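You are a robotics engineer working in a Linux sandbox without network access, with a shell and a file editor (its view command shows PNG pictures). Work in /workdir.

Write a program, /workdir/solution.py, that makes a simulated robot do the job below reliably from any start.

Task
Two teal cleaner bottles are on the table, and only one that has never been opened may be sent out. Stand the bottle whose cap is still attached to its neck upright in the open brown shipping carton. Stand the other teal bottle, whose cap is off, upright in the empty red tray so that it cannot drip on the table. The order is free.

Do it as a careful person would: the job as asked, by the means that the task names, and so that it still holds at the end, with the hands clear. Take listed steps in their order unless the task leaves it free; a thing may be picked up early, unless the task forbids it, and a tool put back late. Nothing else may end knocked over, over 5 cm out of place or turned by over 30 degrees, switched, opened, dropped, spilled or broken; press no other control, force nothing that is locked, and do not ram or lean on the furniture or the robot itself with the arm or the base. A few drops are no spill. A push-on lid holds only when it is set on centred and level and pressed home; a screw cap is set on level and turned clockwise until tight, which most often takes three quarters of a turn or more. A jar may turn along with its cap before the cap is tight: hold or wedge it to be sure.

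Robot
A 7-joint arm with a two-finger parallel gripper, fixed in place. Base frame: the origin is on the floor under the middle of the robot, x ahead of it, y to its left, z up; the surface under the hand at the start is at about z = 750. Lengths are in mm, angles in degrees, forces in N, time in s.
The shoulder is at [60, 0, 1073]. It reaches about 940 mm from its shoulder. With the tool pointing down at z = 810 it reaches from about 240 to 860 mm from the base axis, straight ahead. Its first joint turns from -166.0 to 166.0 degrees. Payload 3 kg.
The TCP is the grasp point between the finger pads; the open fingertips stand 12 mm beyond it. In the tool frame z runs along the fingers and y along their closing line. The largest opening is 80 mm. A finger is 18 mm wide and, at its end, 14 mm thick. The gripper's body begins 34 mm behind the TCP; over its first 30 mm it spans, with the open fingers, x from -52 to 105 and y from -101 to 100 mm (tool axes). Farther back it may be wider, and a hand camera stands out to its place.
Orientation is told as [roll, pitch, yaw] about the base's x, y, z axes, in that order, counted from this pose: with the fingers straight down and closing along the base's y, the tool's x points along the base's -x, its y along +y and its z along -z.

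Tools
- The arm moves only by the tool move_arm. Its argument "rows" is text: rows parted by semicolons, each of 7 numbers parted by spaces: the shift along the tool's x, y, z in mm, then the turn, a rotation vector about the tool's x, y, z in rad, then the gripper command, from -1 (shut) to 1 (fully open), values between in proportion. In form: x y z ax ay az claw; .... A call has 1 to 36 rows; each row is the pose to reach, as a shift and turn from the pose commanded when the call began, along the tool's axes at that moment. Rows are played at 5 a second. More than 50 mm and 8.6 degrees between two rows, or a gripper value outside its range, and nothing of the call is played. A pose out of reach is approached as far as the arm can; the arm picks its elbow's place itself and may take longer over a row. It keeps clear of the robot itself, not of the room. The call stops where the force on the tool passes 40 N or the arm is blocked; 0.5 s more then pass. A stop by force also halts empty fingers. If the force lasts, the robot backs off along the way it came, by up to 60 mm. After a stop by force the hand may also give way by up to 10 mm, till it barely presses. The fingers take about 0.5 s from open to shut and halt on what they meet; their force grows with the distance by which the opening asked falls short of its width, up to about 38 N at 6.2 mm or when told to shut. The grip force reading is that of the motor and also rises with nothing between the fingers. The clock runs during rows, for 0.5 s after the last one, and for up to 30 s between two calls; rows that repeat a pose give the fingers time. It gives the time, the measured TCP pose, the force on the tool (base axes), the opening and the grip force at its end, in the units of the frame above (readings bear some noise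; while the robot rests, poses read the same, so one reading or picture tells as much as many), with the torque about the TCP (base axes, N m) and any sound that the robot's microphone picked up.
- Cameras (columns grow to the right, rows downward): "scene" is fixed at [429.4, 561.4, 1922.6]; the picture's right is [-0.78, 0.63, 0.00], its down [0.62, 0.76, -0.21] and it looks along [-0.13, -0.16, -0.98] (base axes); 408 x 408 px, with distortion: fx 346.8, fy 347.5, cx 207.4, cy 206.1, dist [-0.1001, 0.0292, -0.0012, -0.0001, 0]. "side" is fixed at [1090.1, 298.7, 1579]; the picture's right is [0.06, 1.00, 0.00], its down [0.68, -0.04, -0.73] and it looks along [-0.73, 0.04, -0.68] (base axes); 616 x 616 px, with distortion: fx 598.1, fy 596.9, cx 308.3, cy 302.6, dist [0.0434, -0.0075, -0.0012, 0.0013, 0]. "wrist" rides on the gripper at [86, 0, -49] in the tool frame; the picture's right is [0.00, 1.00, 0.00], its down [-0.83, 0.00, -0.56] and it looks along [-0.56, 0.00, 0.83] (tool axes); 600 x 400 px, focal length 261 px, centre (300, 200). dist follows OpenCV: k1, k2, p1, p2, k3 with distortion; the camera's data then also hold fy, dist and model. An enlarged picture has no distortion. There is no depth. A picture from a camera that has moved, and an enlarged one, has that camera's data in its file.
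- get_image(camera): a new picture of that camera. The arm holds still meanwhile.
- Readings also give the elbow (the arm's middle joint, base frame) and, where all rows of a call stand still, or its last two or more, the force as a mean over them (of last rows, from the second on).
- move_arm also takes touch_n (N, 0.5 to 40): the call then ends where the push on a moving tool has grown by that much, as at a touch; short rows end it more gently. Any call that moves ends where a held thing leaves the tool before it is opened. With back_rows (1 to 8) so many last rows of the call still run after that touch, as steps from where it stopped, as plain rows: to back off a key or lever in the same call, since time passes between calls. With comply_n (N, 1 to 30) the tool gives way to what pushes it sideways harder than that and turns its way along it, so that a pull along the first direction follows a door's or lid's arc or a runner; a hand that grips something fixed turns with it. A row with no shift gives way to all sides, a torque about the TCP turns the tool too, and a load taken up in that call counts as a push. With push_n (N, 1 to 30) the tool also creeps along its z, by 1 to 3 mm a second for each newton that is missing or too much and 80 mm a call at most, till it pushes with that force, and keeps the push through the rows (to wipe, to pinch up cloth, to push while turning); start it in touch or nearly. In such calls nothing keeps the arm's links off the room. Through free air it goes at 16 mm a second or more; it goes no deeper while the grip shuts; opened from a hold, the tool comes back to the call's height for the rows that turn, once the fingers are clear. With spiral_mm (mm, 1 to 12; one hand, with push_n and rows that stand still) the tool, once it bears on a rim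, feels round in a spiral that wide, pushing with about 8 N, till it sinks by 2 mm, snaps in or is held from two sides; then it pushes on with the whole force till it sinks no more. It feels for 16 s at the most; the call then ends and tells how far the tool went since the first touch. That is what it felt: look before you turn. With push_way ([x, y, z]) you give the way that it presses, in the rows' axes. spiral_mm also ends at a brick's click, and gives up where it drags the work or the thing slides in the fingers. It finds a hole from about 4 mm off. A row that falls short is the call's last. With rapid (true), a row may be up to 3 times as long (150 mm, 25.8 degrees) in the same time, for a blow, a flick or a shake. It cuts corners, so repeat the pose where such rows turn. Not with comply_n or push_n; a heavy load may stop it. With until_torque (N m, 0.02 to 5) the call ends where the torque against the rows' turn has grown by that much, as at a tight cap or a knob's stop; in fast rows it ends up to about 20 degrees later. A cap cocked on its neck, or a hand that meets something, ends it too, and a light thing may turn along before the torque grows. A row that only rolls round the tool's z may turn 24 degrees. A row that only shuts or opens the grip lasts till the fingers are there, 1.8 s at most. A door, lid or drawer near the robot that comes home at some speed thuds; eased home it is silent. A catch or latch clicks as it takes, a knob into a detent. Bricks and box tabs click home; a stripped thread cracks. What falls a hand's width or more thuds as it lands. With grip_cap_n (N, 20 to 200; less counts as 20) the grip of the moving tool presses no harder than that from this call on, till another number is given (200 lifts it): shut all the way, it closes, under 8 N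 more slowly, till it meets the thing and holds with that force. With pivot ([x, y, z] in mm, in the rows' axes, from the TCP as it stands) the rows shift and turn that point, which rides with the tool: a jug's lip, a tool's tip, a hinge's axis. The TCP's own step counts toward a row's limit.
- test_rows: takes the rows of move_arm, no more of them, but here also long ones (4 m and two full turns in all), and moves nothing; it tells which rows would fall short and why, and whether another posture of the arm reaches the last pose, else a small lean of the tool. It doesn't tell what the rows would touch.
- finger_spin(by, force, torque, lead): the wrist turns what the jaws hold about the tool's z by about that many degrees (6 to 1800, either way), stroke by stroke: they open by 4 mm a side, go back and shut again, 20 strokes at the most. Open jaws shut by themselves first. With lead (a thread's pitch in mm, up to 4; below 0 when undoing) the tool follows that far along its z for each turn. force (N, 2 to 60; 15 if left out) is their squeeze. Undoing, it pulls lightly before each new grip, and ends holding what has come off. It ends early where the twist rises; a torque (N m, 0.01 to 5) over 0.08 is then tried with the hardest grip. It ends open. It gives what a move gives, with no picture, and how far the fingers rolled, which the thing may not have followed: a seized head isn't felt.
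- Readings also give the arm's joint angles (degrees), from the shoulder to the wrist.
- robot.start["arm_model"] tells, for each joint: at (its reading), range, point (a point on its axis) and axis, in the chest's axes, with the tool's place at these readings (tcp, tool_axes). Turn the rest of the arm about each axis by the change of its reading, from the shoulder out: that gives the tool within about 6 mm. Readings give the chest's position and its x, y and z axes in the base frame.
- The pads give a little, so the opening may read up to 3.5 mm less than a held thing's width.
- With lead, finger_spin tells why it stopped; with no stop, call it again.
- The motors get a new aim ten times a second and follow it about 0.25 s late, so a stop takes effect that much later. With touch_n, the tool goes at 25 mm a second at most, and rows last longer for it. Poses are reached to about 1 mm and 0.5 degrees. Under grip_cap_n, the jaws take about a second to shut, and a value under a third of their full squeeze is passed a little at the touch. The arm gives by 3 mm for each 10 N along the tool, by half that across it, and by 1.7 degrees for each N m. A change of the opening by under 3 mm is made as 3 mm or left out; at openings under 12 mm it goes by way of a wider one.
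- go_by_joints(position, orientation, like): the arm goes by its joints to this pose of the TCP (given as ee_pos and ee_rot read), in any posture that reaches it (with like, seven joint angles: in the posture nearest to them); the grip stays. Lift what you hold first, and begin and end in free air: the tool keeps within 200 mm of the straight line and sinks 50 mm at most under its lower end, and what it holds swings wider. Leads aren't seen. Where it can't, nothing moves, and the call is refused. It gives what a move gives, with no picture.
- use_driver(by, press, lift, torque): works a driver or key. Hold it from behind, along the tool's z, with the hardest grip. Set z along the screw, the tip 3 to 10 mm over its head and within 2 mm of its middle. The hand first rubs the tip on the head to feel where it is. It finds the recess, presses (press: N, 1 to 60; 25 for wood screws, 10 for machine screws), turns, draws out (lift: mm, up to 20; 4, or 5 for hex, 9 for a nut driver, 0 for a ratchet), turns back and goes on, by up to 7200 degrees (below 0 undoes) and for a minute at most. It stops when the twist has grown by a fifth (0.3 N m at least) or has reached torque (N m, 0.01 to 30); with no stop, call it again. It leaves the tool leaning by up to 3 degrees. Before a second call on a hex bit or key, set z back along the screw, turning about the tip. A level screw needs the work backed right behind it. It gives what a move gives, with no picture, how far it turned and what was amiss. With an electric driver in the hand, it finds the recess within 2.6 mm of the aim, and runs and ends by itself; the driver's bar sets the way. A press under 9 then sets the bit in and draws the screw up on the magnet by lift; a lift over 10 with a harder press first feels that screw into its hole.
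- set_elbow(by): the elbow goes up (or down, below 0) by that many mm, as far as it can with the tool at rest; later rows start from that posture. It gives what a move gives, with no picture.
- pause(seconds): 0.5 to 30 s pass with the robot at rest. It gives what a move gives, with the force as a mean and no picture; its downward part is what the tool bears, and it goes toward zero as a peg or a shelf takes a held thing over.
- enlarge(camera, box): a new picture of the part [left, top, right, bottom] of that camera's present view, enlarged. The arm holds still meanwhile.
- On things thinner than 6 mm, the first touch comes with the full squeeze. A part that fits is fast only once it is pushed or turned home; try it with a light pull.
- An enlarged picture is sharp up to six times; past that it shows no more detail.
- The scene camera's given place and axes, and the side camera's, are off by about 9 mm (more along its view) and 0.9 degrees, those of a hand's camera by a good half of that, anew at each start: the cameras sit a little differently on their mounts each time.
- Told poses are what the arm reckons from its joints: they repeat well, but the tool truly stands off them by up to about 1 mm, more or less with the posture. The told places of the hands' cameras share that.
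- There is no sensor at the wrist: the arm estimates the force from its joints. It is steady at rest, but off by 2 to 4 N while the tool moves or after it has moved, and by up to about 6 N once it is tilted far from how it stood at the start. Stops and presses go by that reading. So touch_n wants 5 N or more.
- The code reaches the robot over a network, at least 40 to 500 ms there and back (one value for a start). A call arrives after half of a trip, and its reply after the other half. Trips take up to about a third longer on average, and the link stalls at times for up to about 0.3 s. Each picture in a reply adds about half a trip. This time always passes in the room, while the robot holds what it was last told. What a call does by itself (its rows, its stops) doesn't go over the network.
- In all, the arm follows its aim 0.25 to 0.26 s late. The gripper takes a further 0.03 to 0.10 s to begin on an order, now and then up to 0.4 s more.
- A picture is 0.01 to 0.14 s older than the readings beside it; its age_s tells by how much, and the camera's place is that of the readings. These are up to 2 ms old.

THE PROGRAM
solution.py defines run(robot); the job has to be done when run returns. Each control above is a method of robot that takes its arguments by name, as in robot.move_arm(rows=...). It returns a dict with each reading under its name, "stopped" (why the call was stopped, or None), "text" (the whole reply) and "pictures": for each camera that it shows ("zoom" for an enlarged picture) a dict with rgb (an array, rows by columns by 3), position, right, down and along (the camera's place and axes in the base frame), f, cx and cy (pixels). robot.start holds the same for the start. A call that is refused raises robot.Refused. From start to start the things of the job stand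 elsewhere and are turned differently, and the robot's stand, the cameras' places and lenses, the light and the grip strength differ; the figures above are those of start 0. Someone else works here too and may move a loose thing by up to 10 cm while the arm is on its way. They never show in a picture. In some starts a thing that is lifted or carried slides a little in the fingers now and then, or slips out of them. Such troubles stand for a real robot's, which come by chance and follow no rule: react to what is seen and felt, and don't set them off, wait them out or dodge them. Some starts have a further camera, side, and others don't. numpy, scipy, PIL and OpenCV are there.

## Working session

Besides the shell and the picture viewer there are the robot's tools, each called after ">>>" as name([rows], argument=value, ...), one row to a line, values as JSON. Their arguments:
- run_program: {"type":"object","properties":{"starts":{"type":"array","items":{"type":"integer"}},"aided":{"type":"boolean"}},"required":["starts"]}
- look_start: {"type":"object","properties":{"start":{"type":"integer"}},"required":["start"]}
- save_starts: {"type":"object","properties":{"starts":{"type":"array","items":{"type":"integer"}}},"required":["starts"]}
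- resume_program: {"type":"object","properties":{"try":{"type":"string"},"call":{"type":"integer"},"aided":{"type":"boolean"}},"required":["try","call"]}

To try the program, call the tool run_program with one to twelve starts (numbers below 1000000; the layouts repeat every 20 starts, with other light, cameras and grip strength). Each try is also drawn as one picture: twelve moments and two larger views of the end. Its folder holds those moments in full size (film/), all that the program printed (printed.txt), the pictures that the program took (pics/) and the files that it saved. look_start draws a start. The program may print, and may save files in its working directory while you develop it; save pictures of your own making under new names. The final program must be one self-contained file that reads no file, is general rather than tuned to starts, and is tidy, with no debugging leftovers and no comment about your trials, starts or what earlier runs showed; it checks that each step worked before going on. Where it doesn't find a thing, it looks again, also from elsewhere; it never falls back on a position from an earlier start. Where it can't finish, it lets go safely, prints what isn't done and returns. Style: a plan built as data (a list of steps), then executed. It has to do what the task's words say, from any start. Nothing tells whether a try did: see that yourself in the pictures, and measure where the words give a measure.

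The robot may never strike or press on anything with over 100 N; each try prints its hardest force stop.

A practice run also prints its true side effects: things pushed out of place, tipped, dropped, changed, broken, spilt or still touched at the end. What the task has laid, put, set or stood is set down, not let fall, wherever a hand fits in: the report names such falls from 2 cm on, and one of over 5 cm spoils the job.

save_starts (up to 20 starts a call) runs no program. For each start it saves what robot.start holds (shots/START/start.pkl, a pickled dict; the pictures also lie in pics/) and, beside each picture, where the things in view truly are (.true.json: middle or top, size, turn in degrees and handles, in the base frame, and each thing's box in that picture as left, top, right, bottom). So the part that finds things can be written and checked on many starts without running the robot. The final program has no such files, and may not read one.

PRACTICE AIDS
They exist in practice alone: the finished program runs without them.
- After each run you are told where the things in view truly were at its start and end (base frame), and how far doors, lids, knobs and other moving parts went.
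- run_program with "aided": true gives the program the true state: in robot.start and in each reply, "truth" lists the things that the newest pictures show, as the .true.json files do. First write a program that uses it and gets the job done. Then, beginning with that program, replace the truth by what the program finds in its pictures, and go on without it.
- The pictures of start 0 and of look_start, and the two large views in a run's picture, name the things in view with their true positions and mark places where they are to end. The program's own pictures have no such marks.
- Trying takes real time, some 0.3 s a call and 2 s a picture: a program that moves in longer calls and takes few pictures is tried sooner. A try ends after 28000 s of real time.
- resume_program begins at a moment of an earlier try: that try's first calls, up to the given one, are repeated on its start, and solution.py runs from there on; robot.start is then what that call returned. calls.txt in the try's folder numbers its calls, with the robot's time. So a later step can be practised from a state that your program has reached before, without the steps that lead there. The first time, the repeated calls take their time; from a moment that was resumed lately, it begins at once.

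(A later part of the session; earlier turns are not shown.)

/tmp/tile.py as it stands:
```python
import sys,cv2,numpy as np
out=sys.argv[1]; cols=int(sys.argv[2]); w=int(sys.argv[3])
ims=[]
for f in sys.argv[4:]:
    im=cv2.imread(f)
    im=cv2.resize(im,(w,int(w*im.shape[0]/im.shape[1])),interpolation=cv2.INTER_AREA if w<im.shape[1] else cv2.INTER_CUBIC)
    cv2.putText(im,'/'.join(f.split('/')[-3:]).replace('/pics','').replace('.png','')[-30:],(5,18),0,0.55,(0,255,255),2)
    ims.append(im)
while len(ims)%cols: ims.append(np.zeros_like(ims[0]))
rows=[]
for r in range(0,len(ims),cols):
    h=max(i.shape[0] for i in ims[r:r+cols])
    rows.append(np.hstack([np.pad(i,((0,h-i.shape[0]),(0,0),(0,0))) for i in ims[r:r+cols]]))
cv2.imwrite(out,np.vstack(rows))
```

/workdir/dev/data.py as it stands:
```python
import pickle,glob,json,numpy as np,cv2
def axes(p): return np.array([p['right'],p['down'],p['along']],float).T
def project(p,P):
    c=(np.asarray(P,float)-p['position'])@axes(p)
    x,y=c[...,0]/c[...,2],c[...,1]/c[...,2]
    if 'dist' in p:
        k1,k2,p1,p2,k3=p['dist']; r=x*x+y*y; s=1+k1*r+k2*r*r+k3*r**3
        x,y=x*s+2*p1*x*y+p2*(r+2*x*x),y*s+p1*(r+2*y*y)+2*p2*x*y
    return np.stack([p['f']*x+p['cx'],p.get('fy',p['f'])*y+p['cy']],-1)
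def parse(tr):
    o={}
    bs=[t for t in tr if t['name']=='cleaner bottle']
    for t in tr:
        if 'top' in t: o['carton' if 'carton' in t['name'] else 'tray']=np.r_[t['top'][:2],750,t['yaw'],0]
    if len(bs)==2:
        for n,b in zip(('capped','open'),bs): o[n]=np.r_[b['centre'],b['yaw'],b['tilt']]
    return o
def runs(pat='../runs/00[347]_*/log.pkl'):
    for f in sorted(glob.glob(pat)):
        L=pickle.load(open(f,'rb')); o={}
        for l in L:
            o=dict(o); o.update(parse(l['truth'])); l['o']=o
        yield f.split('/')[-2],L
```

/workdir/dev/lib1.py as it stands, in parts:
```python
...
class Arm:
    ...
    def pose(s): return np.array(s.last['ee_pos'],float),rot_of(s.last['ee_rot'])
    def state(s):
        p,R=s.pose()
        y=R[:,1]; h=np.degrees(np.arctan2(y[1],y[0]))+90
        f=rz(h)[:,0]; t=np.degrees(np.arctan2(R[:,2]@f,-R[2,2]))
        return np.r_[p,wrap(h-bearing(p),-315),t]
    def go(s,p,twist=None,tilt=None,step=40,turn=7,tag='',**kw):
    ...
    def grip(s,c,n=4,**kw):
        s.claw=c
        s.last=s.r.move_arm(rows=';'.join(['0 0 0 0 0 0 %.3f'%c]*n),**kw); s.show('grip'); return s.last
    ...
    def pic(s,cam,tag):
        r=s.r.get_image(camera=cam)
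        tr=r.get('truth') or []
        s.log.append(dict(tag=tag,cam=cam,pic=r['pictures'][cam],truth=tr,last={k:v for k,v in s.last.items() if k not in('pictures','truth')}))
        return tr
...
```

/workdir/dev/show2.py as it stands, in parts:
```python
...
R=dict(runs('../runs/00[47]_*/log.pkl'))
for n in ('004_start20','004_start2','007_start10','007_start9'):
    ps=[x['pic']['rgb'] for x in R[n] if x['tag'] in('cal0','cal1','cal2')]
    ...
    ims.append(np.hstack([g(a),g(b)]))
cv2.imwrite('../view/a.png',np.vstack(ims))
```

```bash
cd /workdir; sed -n 18,70p runs/013_start19/log.txt | cut -c1-230 | sed 's/\[[-0-9., ]*\] \["/ ["/; s/\[[-0-9., ]*\] \[\]//'
```

```text
grip 40.7 [373.0, 430.0, 985.0, -69.0, -0.0] F [1.2, 1.2, 0.5] w 79.4 0.0 
 err 0.4 42.9 [373.0, 430.0, 1070.0, -69.0, -0.0] F [0.5, 1.7, 1.8] w 79.4 0.1 
 err 0.6 44.8 [372.0, 430.0, 1059.0, -69.0, -0.0] F [1.5, -1.0, 3.2] w 79.4 0.1 
 err 0.4 46.6 [372.0, 430.0, 985.0, -69.0, -0.0] F [-0.2, 0.1, -0.2] w 79.4 0.0 
grip 48.5 [372.0, 430.0, 985.0, -69.0, -0.0] F [-0.3, -0.1, 0.0] w 38.5 41.6 
 err 0.7 50.1 [371.0, 430.0, 1045.0, -69.0, -0.0] F [0.6, 0.0, -2.2] w 38.5 42.2 
 err 0.7 51.6 [372.0, 431.0, 1010.0, -69.0, -0.0] F [1.1, 1.5, -1.4] w 38.5 42.3 
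 err 13.3 54.2 [373.0, 431.0, 993.0, -69.0, -0.0] F [0.1, 1.3, -0.6] w 38.5 41.8  ["stopped in row 9: the force on the tool changed by as much as was asked; the commanded pose now lies on 
grip 56.8 [372.0, 430.0, 993.0, -69.0, -0.0] F [0.4, 1.4, 0.4] w 43.4 0.1 
grip 58.5 [372.0, 430.0, 993.0, -69.0, -0.0] F [0.3, 1.5, 0.9] w 80.1 0.1 
 err 0.6 60.5 [372.0, 430.0, 1069.0, -69.0, -0.0] F [0.0, -1.0, -0.1] w 80.1 0.0 
 err 0.5 62.4 [366.0, 411.0, 1060.0, -68.0, -0.0] F [-0.3, 0.1, -1.2] w 80.1 0.1 
 err 8.7 64.2 [366.0, 410.0, 994.0, -68.0, -0.0] F [-0.7, 0.7, 1.2] w 80.1 0.1 [49.0, -1.0, 4.0, 132.0, 0.0, 49.0, -112.0] ['stops so far: 1, the hardest at 40 N', 'stopped in row 5: the force on the tool passed its limit at 40 N 
grip 66.1 [366.0, 410.0, 994.0, -68.0, 0.0] F [-0.6, 0.4, 1.0] w 38.5 42.3 [49.0, -0.0, 4.0, 132.0, 0.0, 49.0, -112.0] ['stops so far: 1, the hardest at 40 N']
 err 0.5 67.7 [366.0, 411.0, 1045.0, -69.0, -0.0] F [0.8, -0.4, -0.9] w 38.5 41.7 [49.0, -4.0, 4.0, 128.0, 0.0, 57.0, -112.0] ['stops so far: 1, the hardest at 40 N']
 err 0.6 69.2 [366.0, 411.0, 1010.0, -69.0, 0.0] F [0.7, -1.5, -0.6] w 38.5 41.8 [49.0, -2.0, 4.0, 130.0, 0.0, 52.0, -112.0] ['stops so far: 1, the hardest at 40 N']
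 err 13.3 71.8 [366.0, 412.0, 993.0, -69.0, -0.0] F [-0.3, 0.8, -1.1] w 38.5 42.1 [49.0, -0.0, 5.0, 131.0, 0.0, 49.0, -112.0] ['stops so far: 1, the hardest at 40 N', "stopped in row 9: the force on the tool changed by as much as 
grip 74.1 [366.0, 411.0, 993.0, -68.0, 0.0] F [-0.4, 1.2, 0.2] w 43.4 0.0 [49.0, -0.0, 4.0, 131.0, 0.0, 49.0, -112.0] ['stops so far: 1, the hardest at 40 N']
grip 75.9 [366.0, 411.0, 993.0, -68.0, 0.0] F [-0.3, 1.1, 0.6] w 80.1 0.0 [49.0, -0.0, 4.0, 131.0, 0.0, 49.0, -112.0] ['stops so far: 1, the hardest at 40 N']
 err 0.8 77.9 [366.0, 410.0, 1069.0, -68.0, 0.0] F [0.9, -1.1, -0.7] w 80.1 0.1 [48.0, -6.0, 5.0, 126.0, 1.0, 60.0, -112.0] ['stops so far: 1, the hardest at 40 N']
 err 0.8 79.6 [361.0, 391.0, 1059.0, -68.0, -0.0] F [2.6, 0.4, -1.4] w 80.1 0.0 [48.0, -8.0, 4.0, 130.0, 1.0, 58.0, -113.0] ['stops so far: 1, the hardest at 40 N']
 err 7.8 81.5 [361.0, 392.0, 993.0, -68.0, -0.0] F [-1.8, -1.0, 15.0] w 80.1 0.0 [48.0, -3.0, 5.0, 134.0, 0.0, 49.0, -112.0] ['stops so far: 1, the hardest at 40 N']
grip 83.3 [361.0, 391.0, 994.0, -67.0, 0.0] F [-1.9, -2.8, 18.1] w 38.8 42.2 [47.0, -3.0, 5.0, 135.0, 0.0, 49.0, -113.0] ['stops so far: 1, the hardest at 40 N']
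 err 7.5 85.0 [361.0, 391.0, 1038.0, -67.0, -0.0] F [1.1, -0.4, -1.9] w 38.8 42.6 [47.0, -7.0, 5.0, 132.0, 1.0, 55.0, -114.0] ['stops so far: 1, the hardest at 40 N']
 err 0.3 86.4 [361.0, 391.0, 1010.0, -67.0, -0.0] F [1.1, 0.2, -0.9] w 38.8 41.9 [47.0, -5.0, 5.0, 134.0, 1.0, 51.0, -114.0] ['stops so far: 1, the hardest at 40 N']
 err 13.9 89.0 [361.0, 392.0, 994.0, -67.0, -0.0] F [0.6, -0.2, -1.1] w 38.8 41.3 [47.0, -4.0, 5.0, 135.0, 1.0, 48.0, -114.0] ['stops so far: 1, the hardest at 40 N', "stopped in row 8: the force on the tool changed by as much as 
grip 91.3 [361.0, 391.0, 994.0, -67.0, -1.0] F [0.1, 0.7, 1.3] w 44.1 0.5 [47.0, -3.0, 5.0, 135.0, 1.0, 49.0, -114.0] ['stops so far: 1, the hardest at 40 N']
grip 93.1 [361.0, 391.0, 994.0, -67.0, -0.0] F [1.7, 0.9, 0.7] w 80.1 0.1 [47.0, -4.0, 5.0, 135.0, 1.0, 48.0, -114.0] ['stops so far: 1, the hardest at 40 N']
 err 1.4 95.2 [361.0, 391.0, 1069.0, -67.0, -0.0] F [0.9, 0.6, -1.2] w 80.1 0.1 [46.0, -9.0, 6.0, 129.0, 1.0, 60.0, -114.0] ['stops so far: 1, the hardest at 40 N']
 err 0.7 97.0 [355.0, 371.0, 1061.0, -67.0, 0.0] F [0.3, 0.5, -1.9] w 80.1 0.0 [46.0, -12.0, 5.0, 134.0, 1.0, 58.0, -114.0] ['stops so far: 1, the hardest at 40 N']
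 err 8.5 98.8 [356.0, 371.0, 994.0, -67.0, 0.0] F [-0.4, -0.4, 0.5] w 80.1 0.1 [46.0, -6.0, 6.0, 138.0, 1.0, 48.0, -114.0] ['stops so far: 2, the hardest at 40 N', 'stopped in row 5: the force on the tool passed its limit at 40 N 
grip 100.5 [356.0, 372.0, 993.0, -67.0, 0.0] F [-0.1, 0.1, 1.0] w 38.5 42.2 [46.0, -6.0, 6.0, 138.0, 1.0, 48.0, -114.0] ['stops so far: 2, the hardest at 40 N']
 err 0.6 102.2 [355.0, 371.0, 1045.0, -67.0, 0.0] F [1.6, -0.4, -1.6] w 38.5 42.3 [46.0, -11.0, 6.0, 135.0, 1.0, 56.0, -114.0] ['stops so far: 2, the hardest at 40 N']
 err 0.5 103.6 [355.0, 372.0, 1010.0, -67.0, 0.0] F [-0.3, 0.1, 0.7] w 38.5 41.9 [46.0, -8.0, 6.0, 138.0, 1.0, 50.0, -114.0] ['stops so far: 2, the hardest at 40 N']
 err 13.5 106.2 [356.0, 372.0, 994.0, -67.0, 0.0] F [0.3, -0.3, -0.1] w 38.5 42.8 [45.0, -6.0, 6.0, 138.0, 1.0, 48.0, -114.0] ['stops so far: 2, the hardest at 40 N', "stopped in row 8: the force on the tool changed by as much as 
grip 108.5 [355.0, 371.0, 994.0, -67.0, 0.0] F [0.4, 0.3, 0.4] w 43.4 0.0 [45.0, -7.0, 6.0, 139.0, 1.0, 48.0, -114.0] ['stops so far: 2, the hardest at 40 N']
grip 110.4 [355.0, 371.0, 993.0, -67.0, 0.0] F [0.2, 0.6, 0.8] w 79.4 0.0 [45.0, -7.0, 6.0, 139.0, 1.0, 48.0, -114.0] ['stops so far: 2, the hardest at 40 N']
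 err 1.4 112.4 [355.0, 371.0, 1069.0, -67.0, 0.0] F [-0.1, -0.3, -1.2] w 79.4 0.0 [45.0, -12.0, 6.0, 133.0, 1.0, 60.0, -114.0] ['stops so far: 2, the hardest at 40 N']
 err 0.4 114.2 [349.0, 351.0, 1060.0, -66.0, 0.0] F [0.3, 1.3, -0.9] w 79.4 0.1 [45.0, -15.0, 6.0, 137.0, 2.0, 58.0, -116.0] ['stops so far: 2, the hardest at 40 N']
 err 7.8 116.0 [350.0, 351.0, 993.0, -66.0, 0.0] F [-1.1, -2.2, 17.2] w 79.8 1.7 [45.0, -9.0, 6.0, 142.0, 1.0, 48.0, -115.0] ['stops so far: 2, the hardest at 40 N']
grip 118.0 [350.0, 351.0, 994.0, -66.0, 0.0] F [-0.9, -2.2, 20.2] w 39.2 42.2 [44.0, -9.0, 6.0, 142.0, 1.0, 48.0, -115.0] ['stops so far: 2, the hardest at 40 N']
 err 8.0 119.8 [348.0, 350.0, 1037.0, -66.0, 0.0] F [0.4, 0.5, -1.2] w 39.2 42.2 [45.0, -14.0, 6.0, 140.0, 2.0, 54.0, -116.0] ['stops so far: 2, the hardest at 40 N']
 err 0.3 121.3 [349.0, 351.0, 1010.0, -65.0, 0.0] F [-0.8, -1.0, -0.6] w 38.8 41.6 [44.0, -11.0, 6.0, 141.0, 2.0, 50.0, -116.0] ['stops so far: 2, the hardest at 40 N']
 err 13.7 123.8 [349.0, 351.0, 994.0, -66.0, 0.0] F [0.2, 0.6, -0.5] w 38.8 42.1 [44.0, -10.0, 6.0, 142.0, 1.0, 48.0, -116.0] ['stops so far: 2, the hardest at 40 N', "stopped in row 8: the force on the tool changed by as much as 
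grip 126.2 [349.0, 352.0, 994.0, -66.0, 0.0] F [0.9, 0.2, 0.0] w 44.1 0.1 [44.0, -10.0, 6.0, 142.0, 1.0, 48.0, -116.0] ['stops so far: 2, the hardest at 40 N']
grip 128.0 [349.0, 352.0, 993.0, -66.0, 0.0] F [1.1, 0.3, 1.2] w 80.1 0.1 [44.0, -10.0, 6.0, 142.0, 1.0, 48.0, -116.0] ['stops so far: 2, the hardest at 40 N']
 err 1.5 129.9 [348.0, 351.0, 1069.0, -66.0, 0.0] F [-0.7, -0.8, -3.4] w 80.1 0.0 [44.0, -16.0, 6.0, 136.0, 2.0, 59.0, -116.0] ['stops so far: 2, the hardest at 40 N']
 err 1.0 131.7 [343.0, 332.0, 1060.0, -64.0, -0.0] F [0.4, 0.1, -0.9] w 80.1 0.0 [44.0, -18.0, 5.0, 140.0, 2.0, 58.0, -117.0] ['stops so far: 2, the hardest at 40 N']
 err 8.7 133.5 [344.0, 330.0, 994.0, -64.0, -0.0] F [0.0, 0.4, -0.6] w 80.1 0.1 [44.0, -13.0, 6.0, 146.0, 2.0, 48.0, -117.0] ['stops so far: 3, the hardest at 40 N', 'stopped in row 5: the force on the tool passed its limit at 40 
grip 135.3 [344.0, 330.0, 994.0, -64.0, 0.0] F [-0.3, 0.9, -1.4] w 40.2 41.7 [44.0, -13.0, 6.0, 146.0, 2.0, 48.0, -117.0] ['stops so far: 3, the hardest at 40 N']
 err 0.3 137.0 [343.0, 331.0, 1045.0, -64.0, -0.0] F [-0.6, 1.6, -1.9] w 39.9 41.5 [44.0, -18.0, 5.0, 142.0, 2.0, 56.0, -118.0] ['stops so far: 3, the hardest at 40 N']
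 err 1.1 138.4 [343.0, 330.0, 1010.0, -64.0, -0.0] F [0.0, 0.8, -0.2] w 39.9 41.7 [44.0, -15.0, 6.0, 144.0, 2.0, 50.0, -117.0] ['stops so far: 3, the hardest at 40 N']
 err 13.7 140.9 [344.0, 331.0, 994.0, -64.0, -0.0] F [0.4, 0.4, -1.4] w 39.9 41.8 [44.0, -13.0, 6.0, 145.0, 2.0, 48.0, -117.0] ['stops so far: 3, the hardest at 40 N', "stopped in row 8: the force on the tool changed by as much as
```

```bash
cd /workdir; ls runs/013_start19/pics | grep png | tr '\n' ' '; sed -n 25,50p runs/013_start19/calls.txt | tr '\n' ';'; python3 /tmp/tile.py view/a.png 4 450 $(ls runs/013_start19/pics/*wrist*.png | sed -n 6,21p)
```

```text
000_scene.png 000_side.png 000_wrist.png 012_wrist.png 014_wrist.png 016_wrist.png 019_wrist.png 028_wrist.png 030_wrist.png 032_wrist.png 035_wrist.png 044_wrist.png 046_wrist.png 048_wrist.png 051_wrist.png 060_wrist.png 062_wrist.png 064_wrist.png 067_wrist.png 076_wrist.png 078_wrist.png 080_wrist.png 083_wrist.png 092_wrist.png 094_wrist.png 096_wrist.png 099_wrist.png 107_wrist.png 110_wrist.png 112_wrist.png 114_wrist.png 123_wrist.png 125_wrist.png 127_wrist.png 129_wrist.png 25 40.7 s move_arm;26 41.1 s get_image;27 42.9 s move_arm;28 43.3 s get_image;29 44.8 s move_arm;30 46.6 s move_arm;31 48.5 s move_arm;32 50.1 s move_arm;33 51.6 s move_arm;34 54.2 s move_arm;35 54.6 s get_image;36 56.8 s move_arm;37 57.1 s get_image;38 58.5 s move_arm;39 58.9 s get_image;40 60.5 s move_arm;41 61.0 s get_image;42 62.4 s move_arm;43 64.2 s move_arm;44 66.1 s move_arm;45 67.7 s move_arm;46 69.2 s move_arm;47 71.8 s move_arm;48 72.1 s get_image;49 74.1 s move_arm;50 74.5 s get_image;
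```

View /workdir/view/a.png

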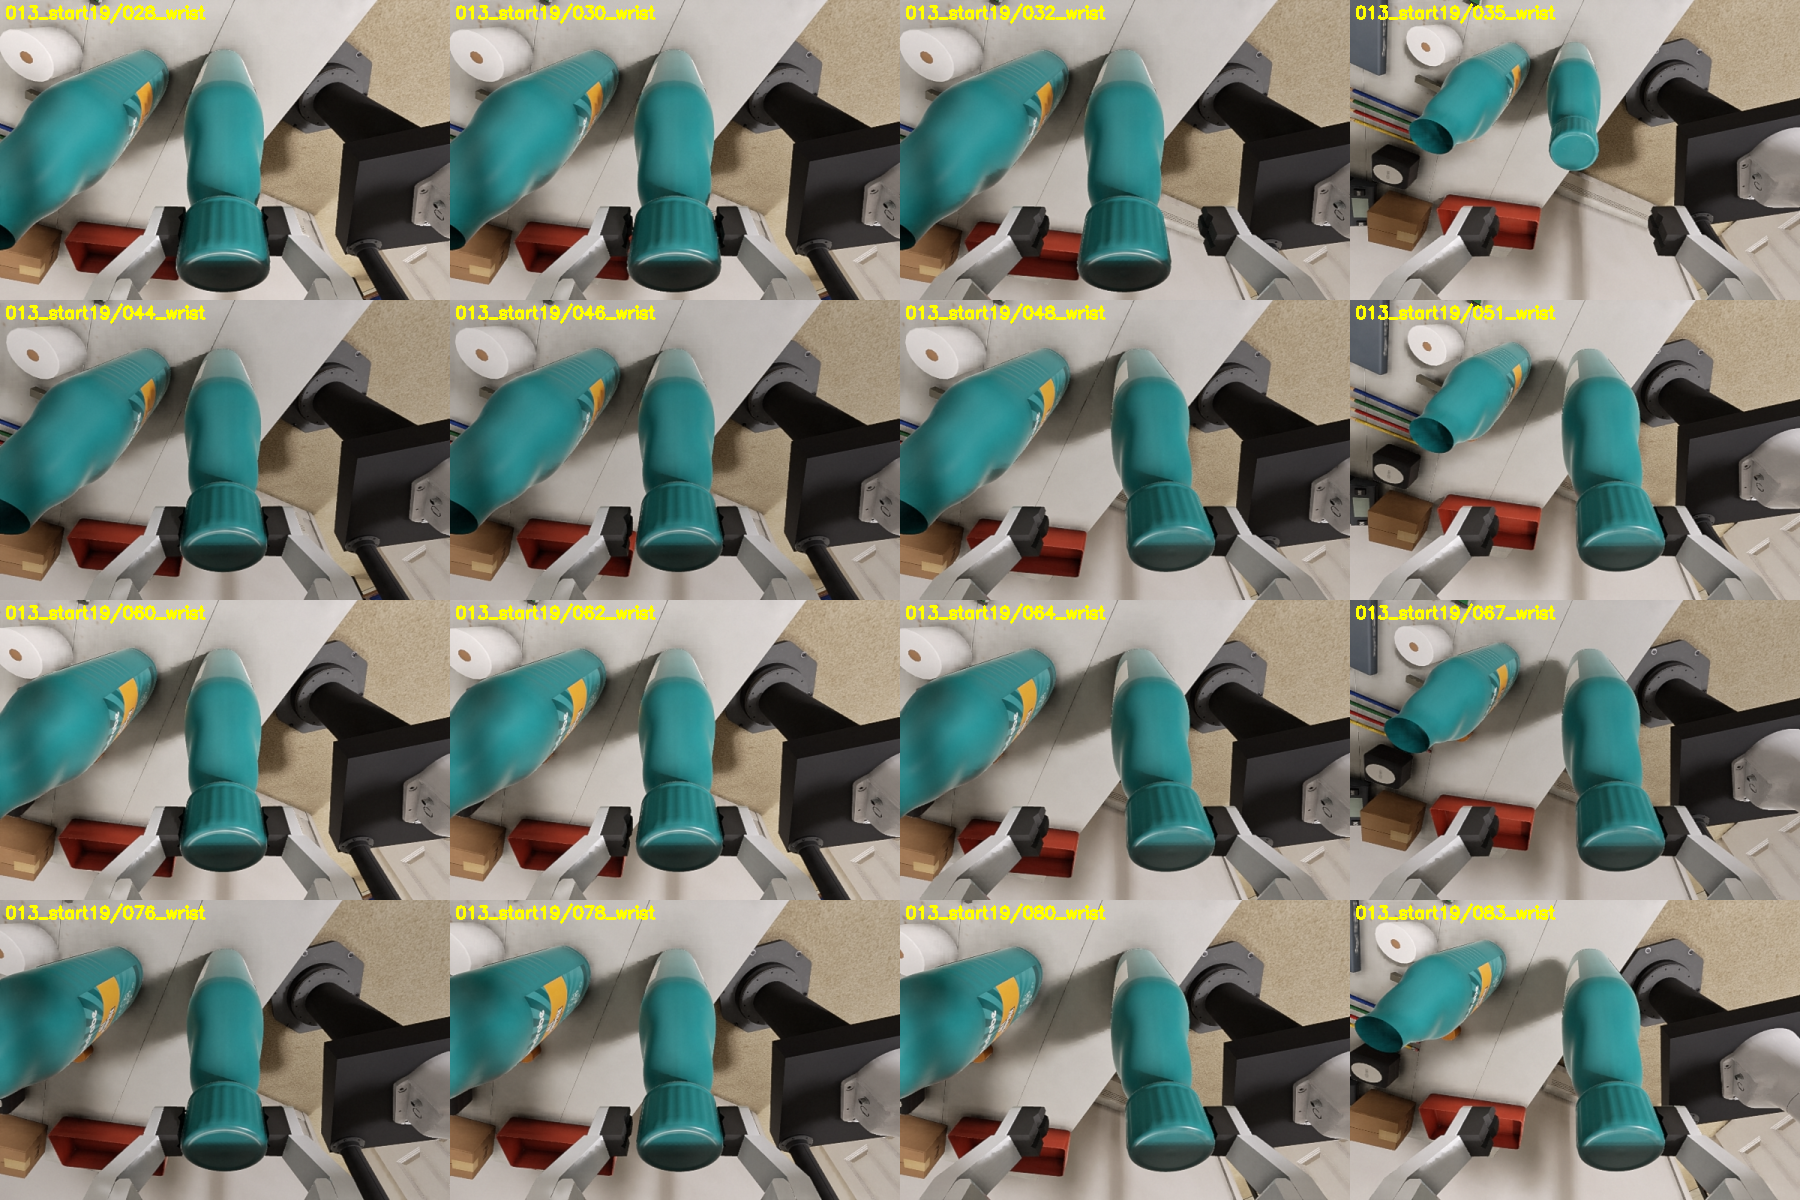

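```bash
cd /workdir; cat > dev/exp6.py <<'E'
def job(a,robot):
    def st(tag):
        tr=a.pic('wrist',tag); p,R=a.pose()
        b=min([t for t in tr if t['name']=='cleaner bottle'],key=lambda t:np.hypot(*(np.array(t['centre'][:2])-p[:2])))
        l=[t for t in tr if t['name']=='lid' and t['centre'][2]>900][0]
        print(tag,np.round(p),a.last['width'],a.last['wrist_force'],'cap in hand',np.round(R.T@(l['centre']-p)),b['centre'],b['yaw'],b['tilt'],'STOP' if a.last['stopped'] else '')
    def rows(rs,**kw): a.last=robot.move_arm(rows=';'.join(' '.join('%.3f'%v for v in r) for r in rs),**kw)
    st('now'); p=a.pose()[0]
    a.go(p+[0,0,8]); st('up8')
    a.go(p+[0,0,-10],step=2,touch_n=15); st('touch')
    z=[0,0,0,0,0,0,1]
    rows([z]*8,push_n=15); st('push')
    rows([[0,0,0,0,0,s,1] for s in (.1,.2,.3,.2,.1,0,-.1,-.2,-.3,-.2,-.1,0)],push_n=15,pivot=[0,21,0]); st('twist')
    p=a.pose()[0]; a.go(p+[0,0,8]); st('up8')
E
cat dev/lib1.py dev/exp6.py > solution.py
```

```text
(no output)
```

>>> resume_program(try="runs/013_start19", call=39, aided=true)

```text
start 19: the program ran to its end; ended at 73 s after 11 calls; force stops 0; side effects: floor cleaner/cap is still touched; picture: runs/015_start19/film.png
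truly, at the start (base frame, mm): cleaner bottle middle [374.0, 431.0, 874.0], turned 165.0 degrees; shipping carton top [614.0, 193.0, 752.0], turned -31.0 degrees; cleaner bottle middle [405.0, 542.0, 874.0], turned -51.0 degrees; outgoing post tray top [34.0, 766.0, 752.0], turned -118.0 degrees; lid middle [374.0, 431.0, 989.0], turned 165.0 degrees; shipping carton back flap middle [669.0, 285.0, 891.0], turned to 115.0 degrees (shut 0.0, open 130.0); shipping carton front flap middle [560.0, 101.0, 891.0], turned to 115.0 degrees (shut 0.0, open 130.0); shipping carton middle [614.0, 193.0, 800.0], turned -31.0 degrees; paper roll middle [474.0, 622.0, 778.0], turned -135.0 degrees
truly, at the end (base frame, mm): cleaner bottle middle [367.0, 412.0, 874.0], turned 165.0 degrees; shipping carton top [614.0, 193.0, 752.0], turned -31.0 degrees; cleaner bottle middle [405.0, 542.0, 874.0], turned -51.0 degrees; outgoing post tray top [34.0, 766.0, 752.0], turned -118.0 degrees; lid middle [367.0, 411.0, 990.0], turned 165.0 degrees; paper roll middle [474.0, 622.0, 778.0], turned -135.0 degrees; lid middle [318.0, 672.0, 762.0], turned -135.0 degrees; shipping carton back flap middle [669.0, 285.0, 891.0], turned to 115.0 degrees (shut 0.0, open 130.0); staple strip middle [417.0, 686.0, 755.0], turned -45.0 degrees; report middle [629.0, 516.0, 760.0], turned -133.0 degrees; report middle [629.0, 516.0, 753.0], turned -135.0 degrees; shipping carton front flap middle [560.0, 101.0, 891.0], turned to 115.0 degrees (shut 0.0, open 130.0); shipping carton middle [614.0, 193.0, 800.0], turned -31.0 degrees; pencil middle [399.0, 788.0, 753.0], turned -45.0 degrees; pencil middle [382.0, 805.0, 753.0], turned -45.0 degrees
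truly, parts that move: shipping carton back flap turns from 0 (shut) to 130 (open) degrees: 115 at the start, 115 to 115 on the way, 115 at the end; shipping carton front flap turns from 0 (shut) to 130 (open) degrees: 115 at the start, 115 to 115 on the way, 115 at the end
now [372. 430. 993.] 80.1 [0.4, 1.7, 0.9] cap in hand [-0. 21.  3.] [366.0, 411.0, 874.0] 165.0 0 
up8 [ 372.  430. 1000.] 80.1 [1.0, 0.5, -1.5] cap in hand [-0. 21.  3.] [366.0, 411.0, 881.0] 165.0 1 
touch [372. 431. 993.] 80.1 [-0.1, -0.4, 1.4] cap in hand [-1. 21.  3.] [366.0, 410.0, 874.0] 165.0 0 STOP
push [372. 432. 993.] 80.1 [-1.5, -2.1, 14.9] cap in hand [-1. 21.  4.] [366.0, 411.0, 874.0] 165.0 1 
twist [373. 433. 993.] 80.1 [-2.5, 2.0, 14.8] cap in hand [-1. 20.  4.] [367.0, 413.0, 874.0] 165.0 0 
up8 [373. 431. 994.] 80.1 [-1.5, 1.5, 2.9] cap in hand [-0. 21.  4.] [367.0, 412.0, 874.0] 165.0 0
```

```bash
cd /workdir; cat > dev/exp6.py <<'E'
ORDER='ORD'
def job(a,robot):
    def st(tag):
        tr=a.pic('wrist',tag); p,R=a.pose()
        b=min([t for t in tr if t['name']=='cleaner bottle'],key=lambda t:np.hypot(*(np.array(t['centre'][:2])-p[:2])))
        l=[t for t in tr if t['name']=='lid' and t['centre'][2]>900][0]
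        print(tag,np.round(p),a.last['width'],a.last['wrist_force'],'cap in hand',np.round(R.T@(l['centre']-p)),b['centre'],b['yaw'],b['tilt'],'STOP' if a.last['stopped'] else '')
        return b['centre'][2]>877
    def rows(rs,**kw): a.last=robot.move_arm(rows=';'.join(' '.join('%.3f'%v for v in r) for r in rs),**kw)
    p0=a.pose()[0]; s0=a.state()
    z=[0,0,0,0,0,0,1]; sw=np.array([1,2,3,4,3,2,1,0,-1,-2,-3,-4,-3,-2,-1,0])/4
    for k in ORDER:
        if k in 'zxys': rows([z]*8,push_n=20)
        if k=='z': rows([[0,0,0,0,0,s*.55,1] for s in sw],push_n=20,pivot=[0,21,0])
        if k=='x': rows([[0,0,0,s*.2,0,0,1] for s in sw],push_n=20,pivot=[0,21,0])
        if k=='y': rows([[0,0,0,0,s*.4,0,1] for s in sw],push_n=20,pivot=[0,21,0])
        if k=='s': rows([[0,-s*3,0,0,0,0,1] for s in range(1,5)],push_n=20)
        if k=='g':
            rows([[0,0,0,0,0,0,-1]]*5); st('shut'); rows([[0,0,0,0,0,0,-1]]*8,push_n=30); st('pushed'); rows([z]*4)
        st(k)
        p=a.pose()[0]; p[2]=p0[2]+8
        a.go(p,s0[3],0); a.go(p,s0[3],0)
        if not st('  up8'): print('FREE by',k); break
        a.go(p+[0,0,-18],step=2,touch_n=10)
E
cat dev/lib1.py dev/exp6.py | sed 's/=.ORD.$/="zyxsg"/' > solution.py
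```

```text
(no output)
```

>>> resume_program(try="runs/013_start19", call=39, aided=true)

```text
start 19: the program crashed; ended at 79 s after 10 calls; force stops 0; side effects: floor cleaner tipped; picture: runs/016_start19/film.png
truly, at the start (base frame, mm): cleaner bottle middle [374.0, 431.0, 874.0], turned 165.0 degrees; shipping carton top [614.0, 193.0, 752.0], turned -31.0 degrees; cleaner bottle middle [405.0, 542.0, 874.0], turned -51.0 degrees; outgoing post tray top [34.0, 766.0, 752.0], turned -118.0 degrees; lid middle [374.0, 431.0, 989.0], turned 165.0 degrees; shipping carton back flap middle [669.0, 285.0, 891.0], turned to 115.0 degrees (shut 0.0, open 130.0); shipping carton front flap middle [560.0, 101.0, 891.0], turned to 115.0 degrees (shut 0.0, open 130.0); shipping carton middle [614.0, 193.0, 800.0], turned -31.0 degrees; paper roll middle [474.0, 622.0, 778.0], turned -135.0 degrees
truly, at the end (base frame, mm): cleaner bottle middle [504.0, 520.0, 793.0], turned 155.0 degrees; shipping carton top [614.0, 193.0, 752.0], turned -31.0 degrees; cleaner bottle middle [404.0, 548.0, 874.0], turned -44.0 degrees; outgoing post tray top [34.0, 766.0, 752.0], turned -118.0 degrees; paper roll middle [474.0, 622.0, 778.0], turned -135.0 degrees; lid middle [318.0, 672.0, 762.0], turned -135.0 degrees; lid middle [553.0, 624.0, 806.0], turned 155.0 degrees; staple strip middle [417.0, 686.0, 755.0], turned -45.0 degrees; report middle [629.0, 516.0, 760.0], turned -133.0 degrees; report middle [629.0, 516.0, 753.0], turned -135.0 degrees; shipping carton back flap middle [669.0, 285.0, 891.0], turned to 115.0 degrees (shut 0.0, open 130.0); shipping carton middle [614.0, 193.0, 800.0], turned -31.0 degrees; shipping carton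 front flap middle [560.0, 101.0, 891.0], turned to 115.0 degrees (shut 0.0, open 130.0); pencil middle [399.0, 788.0, 753.0], turned -45.0 degrees; pencil middle [382.0, 805.0, 753.0], turned -45.0 degrees; pencil middle [365.0, 822.0, 753.0], turned -45.0 degrees
truly, parts that move: shipping carton back flap turns from 0 (shut) to 130 (open) degrees: 115 at the start, 115 to 115 on the way, 115 at the end; shipping carton front flap turns from 0 (shut) to 130 (open) degrees: 115 at the start, 115 to 115 on the way, 115 at the end
z [373. 431. 993.] 80.1 [-3.2, -0.7, 20.2] cap in hand [-0. 21.  4.] [367.0, 411.0, 874.0] 165.0 0 
  up8 [372. 431. 998.] 80.1 [-0.7, 0.3, -2.0] cap in hand [-1. 21.  4.] [367.0, 413.0, 878.0] 165.0 1 
Traceback (most recent call last):
  File "solution.py", line 64, in run
    try: job(a,robot)
         ~~~^^^^^^^^^
  File "solution.py", line 89, in job
    st(k)
    ~~^^^
  File "solution.py", line 75, in st
    l=[t for t in tr if t['name']=='lid' and t['centre'][2]>900][0]
      ~~~~~~~~~~~~~~~~~~~~~~~~~~~~~~~~~~~~~~~~~~~~~~~~~~~~~~~~~~^^^
IndexError: list index out of range
```

```bash
cd /workdir; cat > dev/exp6.py <<'E'
ORDER='ORD'
def job(a,robot):
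    def st(tag):
        tr=a.pic('wrist',tag); p,R=a.pose()
        b=min([t for t in tr if t['name']=='cleaner bottle'],key=lambda t:np.hypot(*(np.array(t['centre'][:2])-p[:2])))
        l=[t for t in tr if t['name']=='lid' and t['centre'][2]>900][0]
        c=R.T@(l['centre']-p)
        print(tag,np.round(p),a.last['width'],a.last['wrist_force'],'cap in hand',np.round(c),b['centre'],b['yaw'],b['tilt'],'STOP' if a.last['stopped'] else '')
        return abs(c[1])>8
    def rows(rs,**kw): a.last=robot.move_arm(rows=';'.join(' '.join('%.3f'%v for v in r) for r in rs),**kw)
    p0=a.pose()[0]; s0=a.state()
    C=.2
    z=[0,0,0,0,0,0,C]; sw=np.array([1,2,3,4,3,2,1,0,-1,-2,-3,-4,-3,-2,-1,0])/4
    for k in ORDER:
        a.grip(C,n=3)
        if k in 'xs': rows([z]*6,push_n=15)
        if k=='x': rows([[0,0,0,s*.12,0,0,C] for s in sw],push_n=15)
        if k=='s': rows([[0,s*12,0,0,0,0,C] for s in sw],push_n=15)
        if k=='g':
            rows([[0,0,0,0,0,0,-1]]*5); st('shut'); rows([[0,0,0,0,0,0,-1]]*8,push_n=30); st('pushed'); rows([z]*4)
        if k=='p': rows([z]*12,push_n=30)
        if k=='c': rows([[0,0,0,0,0,0,c] for c in (-1,-1,-1,1,1,1)*3])
        st(k)
        a.grip(-1,n=3); p=p0+[0,0,8]
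        a.go(p,s0[3],0); a.go(p,s0[3],0)
        a.go(p+[0,0,-22],step=2,touch_n=8)
        a.grip(.1,n=3); a.grip(1,n=2)
        if not st('  open'): print('FREE by',k); break
E
cat dev/lib1.py dev/exp6.py | sed 's/=.ORD.$/="cpgsx"/' > solution.py
```

```text
(no output)
```

>>> resume_program(try="runs/013_start19", call=39, aided=true)

```text
start 19: the program ran to its end; ended at 151 s after 56 calls; force stops 0; side effects: none; picture: runs/017_start19/film.png
truly, at the start (base frame, mm): cleaner bottle middle [374.0, 431.0, 874.0], turned 165.0 degrees; shipping carton top [614.0, 193.0, 752.0], turned -31.0 degrees; cleaner bottle middle [405.0, 542.0, 874.0], turned -51.0 degrees; outgoing post tray top [34.0, 766.0, 752.0], turned -118.0 degrees; lid middle [374.0, 431.0, 989.0], turned 165.0 degrees; shipping carton back flap middle [669.0, 285.0, 891.0], turned to 115.0 degrees (shut 0.0, open 130.0); shipping carton front flap middle [560.0, 101.0, 891.0], turned to 115.0 degrees (shut 0.0, open 130.0); shipping carton middle [614.0, 193.0, 800.0], turned -31.0 degrees; paper roll middle [474.0, 622.0, 778.0], turned -135.0 degrees
truly, at the end (base frame, mm): cleaner bottle middle [371.0, 432.0, 874.0], turned 166.0 degrees; shipping carton top [614.0, 193.0, 752.0], turned -31.0 degrees; cleaner bottle middle [405.0, 542.0, 874.0], turned -51.0 degrees; outgoing post tray top [34.0, 766.0, 752.0], turned -118.0 degrees; lid middle [371.0, 432.0, 990.0], turned 166.0 degrees; paper roll middle [474.0, 622.0, 778.0], turned -135.0 degrees; lid middle [318.0, 672.0, 762.0], turned -135.0 degrees; shipping carton back flap middle [669.0, 285.0, 891.0], turned to 115.0 degrees (shut 0.0, open 130.0); staple strip middle [417.0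, 686.0, 755.0], turned -45.0 degrees; report middle [629.0, 516.0, 760.0], turned -133.0 degrees; report middle [629.0, 516.0, 753.0], turned -135.0 degrees; shipping carton front flap middle [560.0, 101.0, 891.0], turned to 115.0 degrees (shut 0.0, open 130.0); shipping carton middle [614.0, 193.0, 800.0], turned -31.0 degrees; pencil middle [399.0, 788.0, 753.0], turned -45.0 degrees; pencil middle [382.0, 805.0, 753.0], turned -45.0 degrees
truly, parts that move: shipping carton back flap turns from 0 (shut) to 130 (open) degrees: 115 at the start, 115 to 115 on the way, 115 at the end; shipping carton front flap turns from 0 (shut) to 130 (open) degrees: 115 at the start, 115 to 115 on the way, 115 at the end
c [372. 431. 993.] 79.8 [0.2, 0.6, 0.8] cap in hand [-1. 21.  3.] [366.0, 411.0, 874.0] 165.0 0 
  open [372. 431. 994.] 80.1 [1.5, -0.4, -0.3] cap in hand [-1. 21.  4.] [367.0, 413.0, 874.0] 165.0 1 
p [373. 432. 993.] 47.9 [-0.3, -0.3, 29.0] cap in hand [-0.  5.  3.] [371.0, 429.0, 874.0] 165.0 0 
  open [372. 429. 993.] 80.1 [0.7, -0.3, 0.9] cap in hand [-1. 21.  3.] [365.0, 409.0, 874.0] 165.0 0 
shut [372. 429. 993.] 38.5 [-0.3, -0.2, 1.3] cap in hand [-1. -0.  3.] [370.0, 429.0, 874.0] 165.0 0 
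pushed [371. 430. 993.] 38.5 [-4.6, -3.2, 29.4] cap in hand [-1.  0.  3.] [370.0, 430.0, 874.0] 165.0 0 
g [372. 431. 993.] 48.3 [-0.3, -0.3, 1.4] cap in hand [-0.  5.  3.] [370.0, 429.0, 874.0] 165.0 1 
  open [372. 430. 993.] 80.1 [0.0, -0.8, 1.4] cap in hand [-0. 20.  3.] [366.0, 411.0, 874.0] 165.0 1 
s [372. 430. 993.] 47.9 [-0.1, 2.3, 13.0] cap in hand [-1.  5.  3.] [370.0, 426.0, 874.0] 165.0 0 
  open [373. 430. 994.] 80.1 [2.2, 2.6, 1.0] cap in hand [-0. 21.  3.] [368.0, 413.0, 874.0] 165.0 1 
x [373. 432. 968.] 48.6 [0.9, 0.9, 12.9] cap in hand [  0.   4. -21.] [372.0, 428.0, 874.0] 165.0 0 
  open [373. 430. 980.] 79.8 [0.2, 0.9, 1.9] cap in hand [ -2.  -1. -10.] [371.0, 432.0, 874.0] 166.0 0 
FREE by x
```

```bash
cd /workdir/dev; cat > padview.py <<'E'
from data import *
out=[]
for name,L in runs():
    if name not in ('003_start0','004_start20','007_start12','007_start19','004_start5','007_start9'): continue
    ims=[l['pic']['rgb'] for l in L if l['cam']=='wrist' and l['last']['width']>79]
    m=np.median(ims,0).astype(np.uint8)
    c=cv2.resize(m[250:400,60:540],None,fx=2,fy=2,interpolation=cv2.INTER_CUBIC); cv2.putText(c,name,(400,30),0,.7,(255,255,0),2); out.append(c)
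cv2.imwrite('../view/a.png',np.vstack([np.hstack(out[i:i+2]) for i in (0,2,4)])[...,::-1])
print({k:(v if k!='rgb' else v.shape) for k,v in L[0]['pic'].items()})
E
python3 padview.py
```

```text
{'position': array([ 231.5,  263.8, 1298.3]), 'right': array([-0.8373,  0.5468, -0.    ]), 'down': array([0.4514, 0.6912, 0.5642]), 'along': array([ 0.3086,  0.4724, -0.8257]), 'f': 260.8, 'cx': 300.0, 'cy': 200.0, 'age_s': 0.027, 'rgb': (400, 600, 3)}
```

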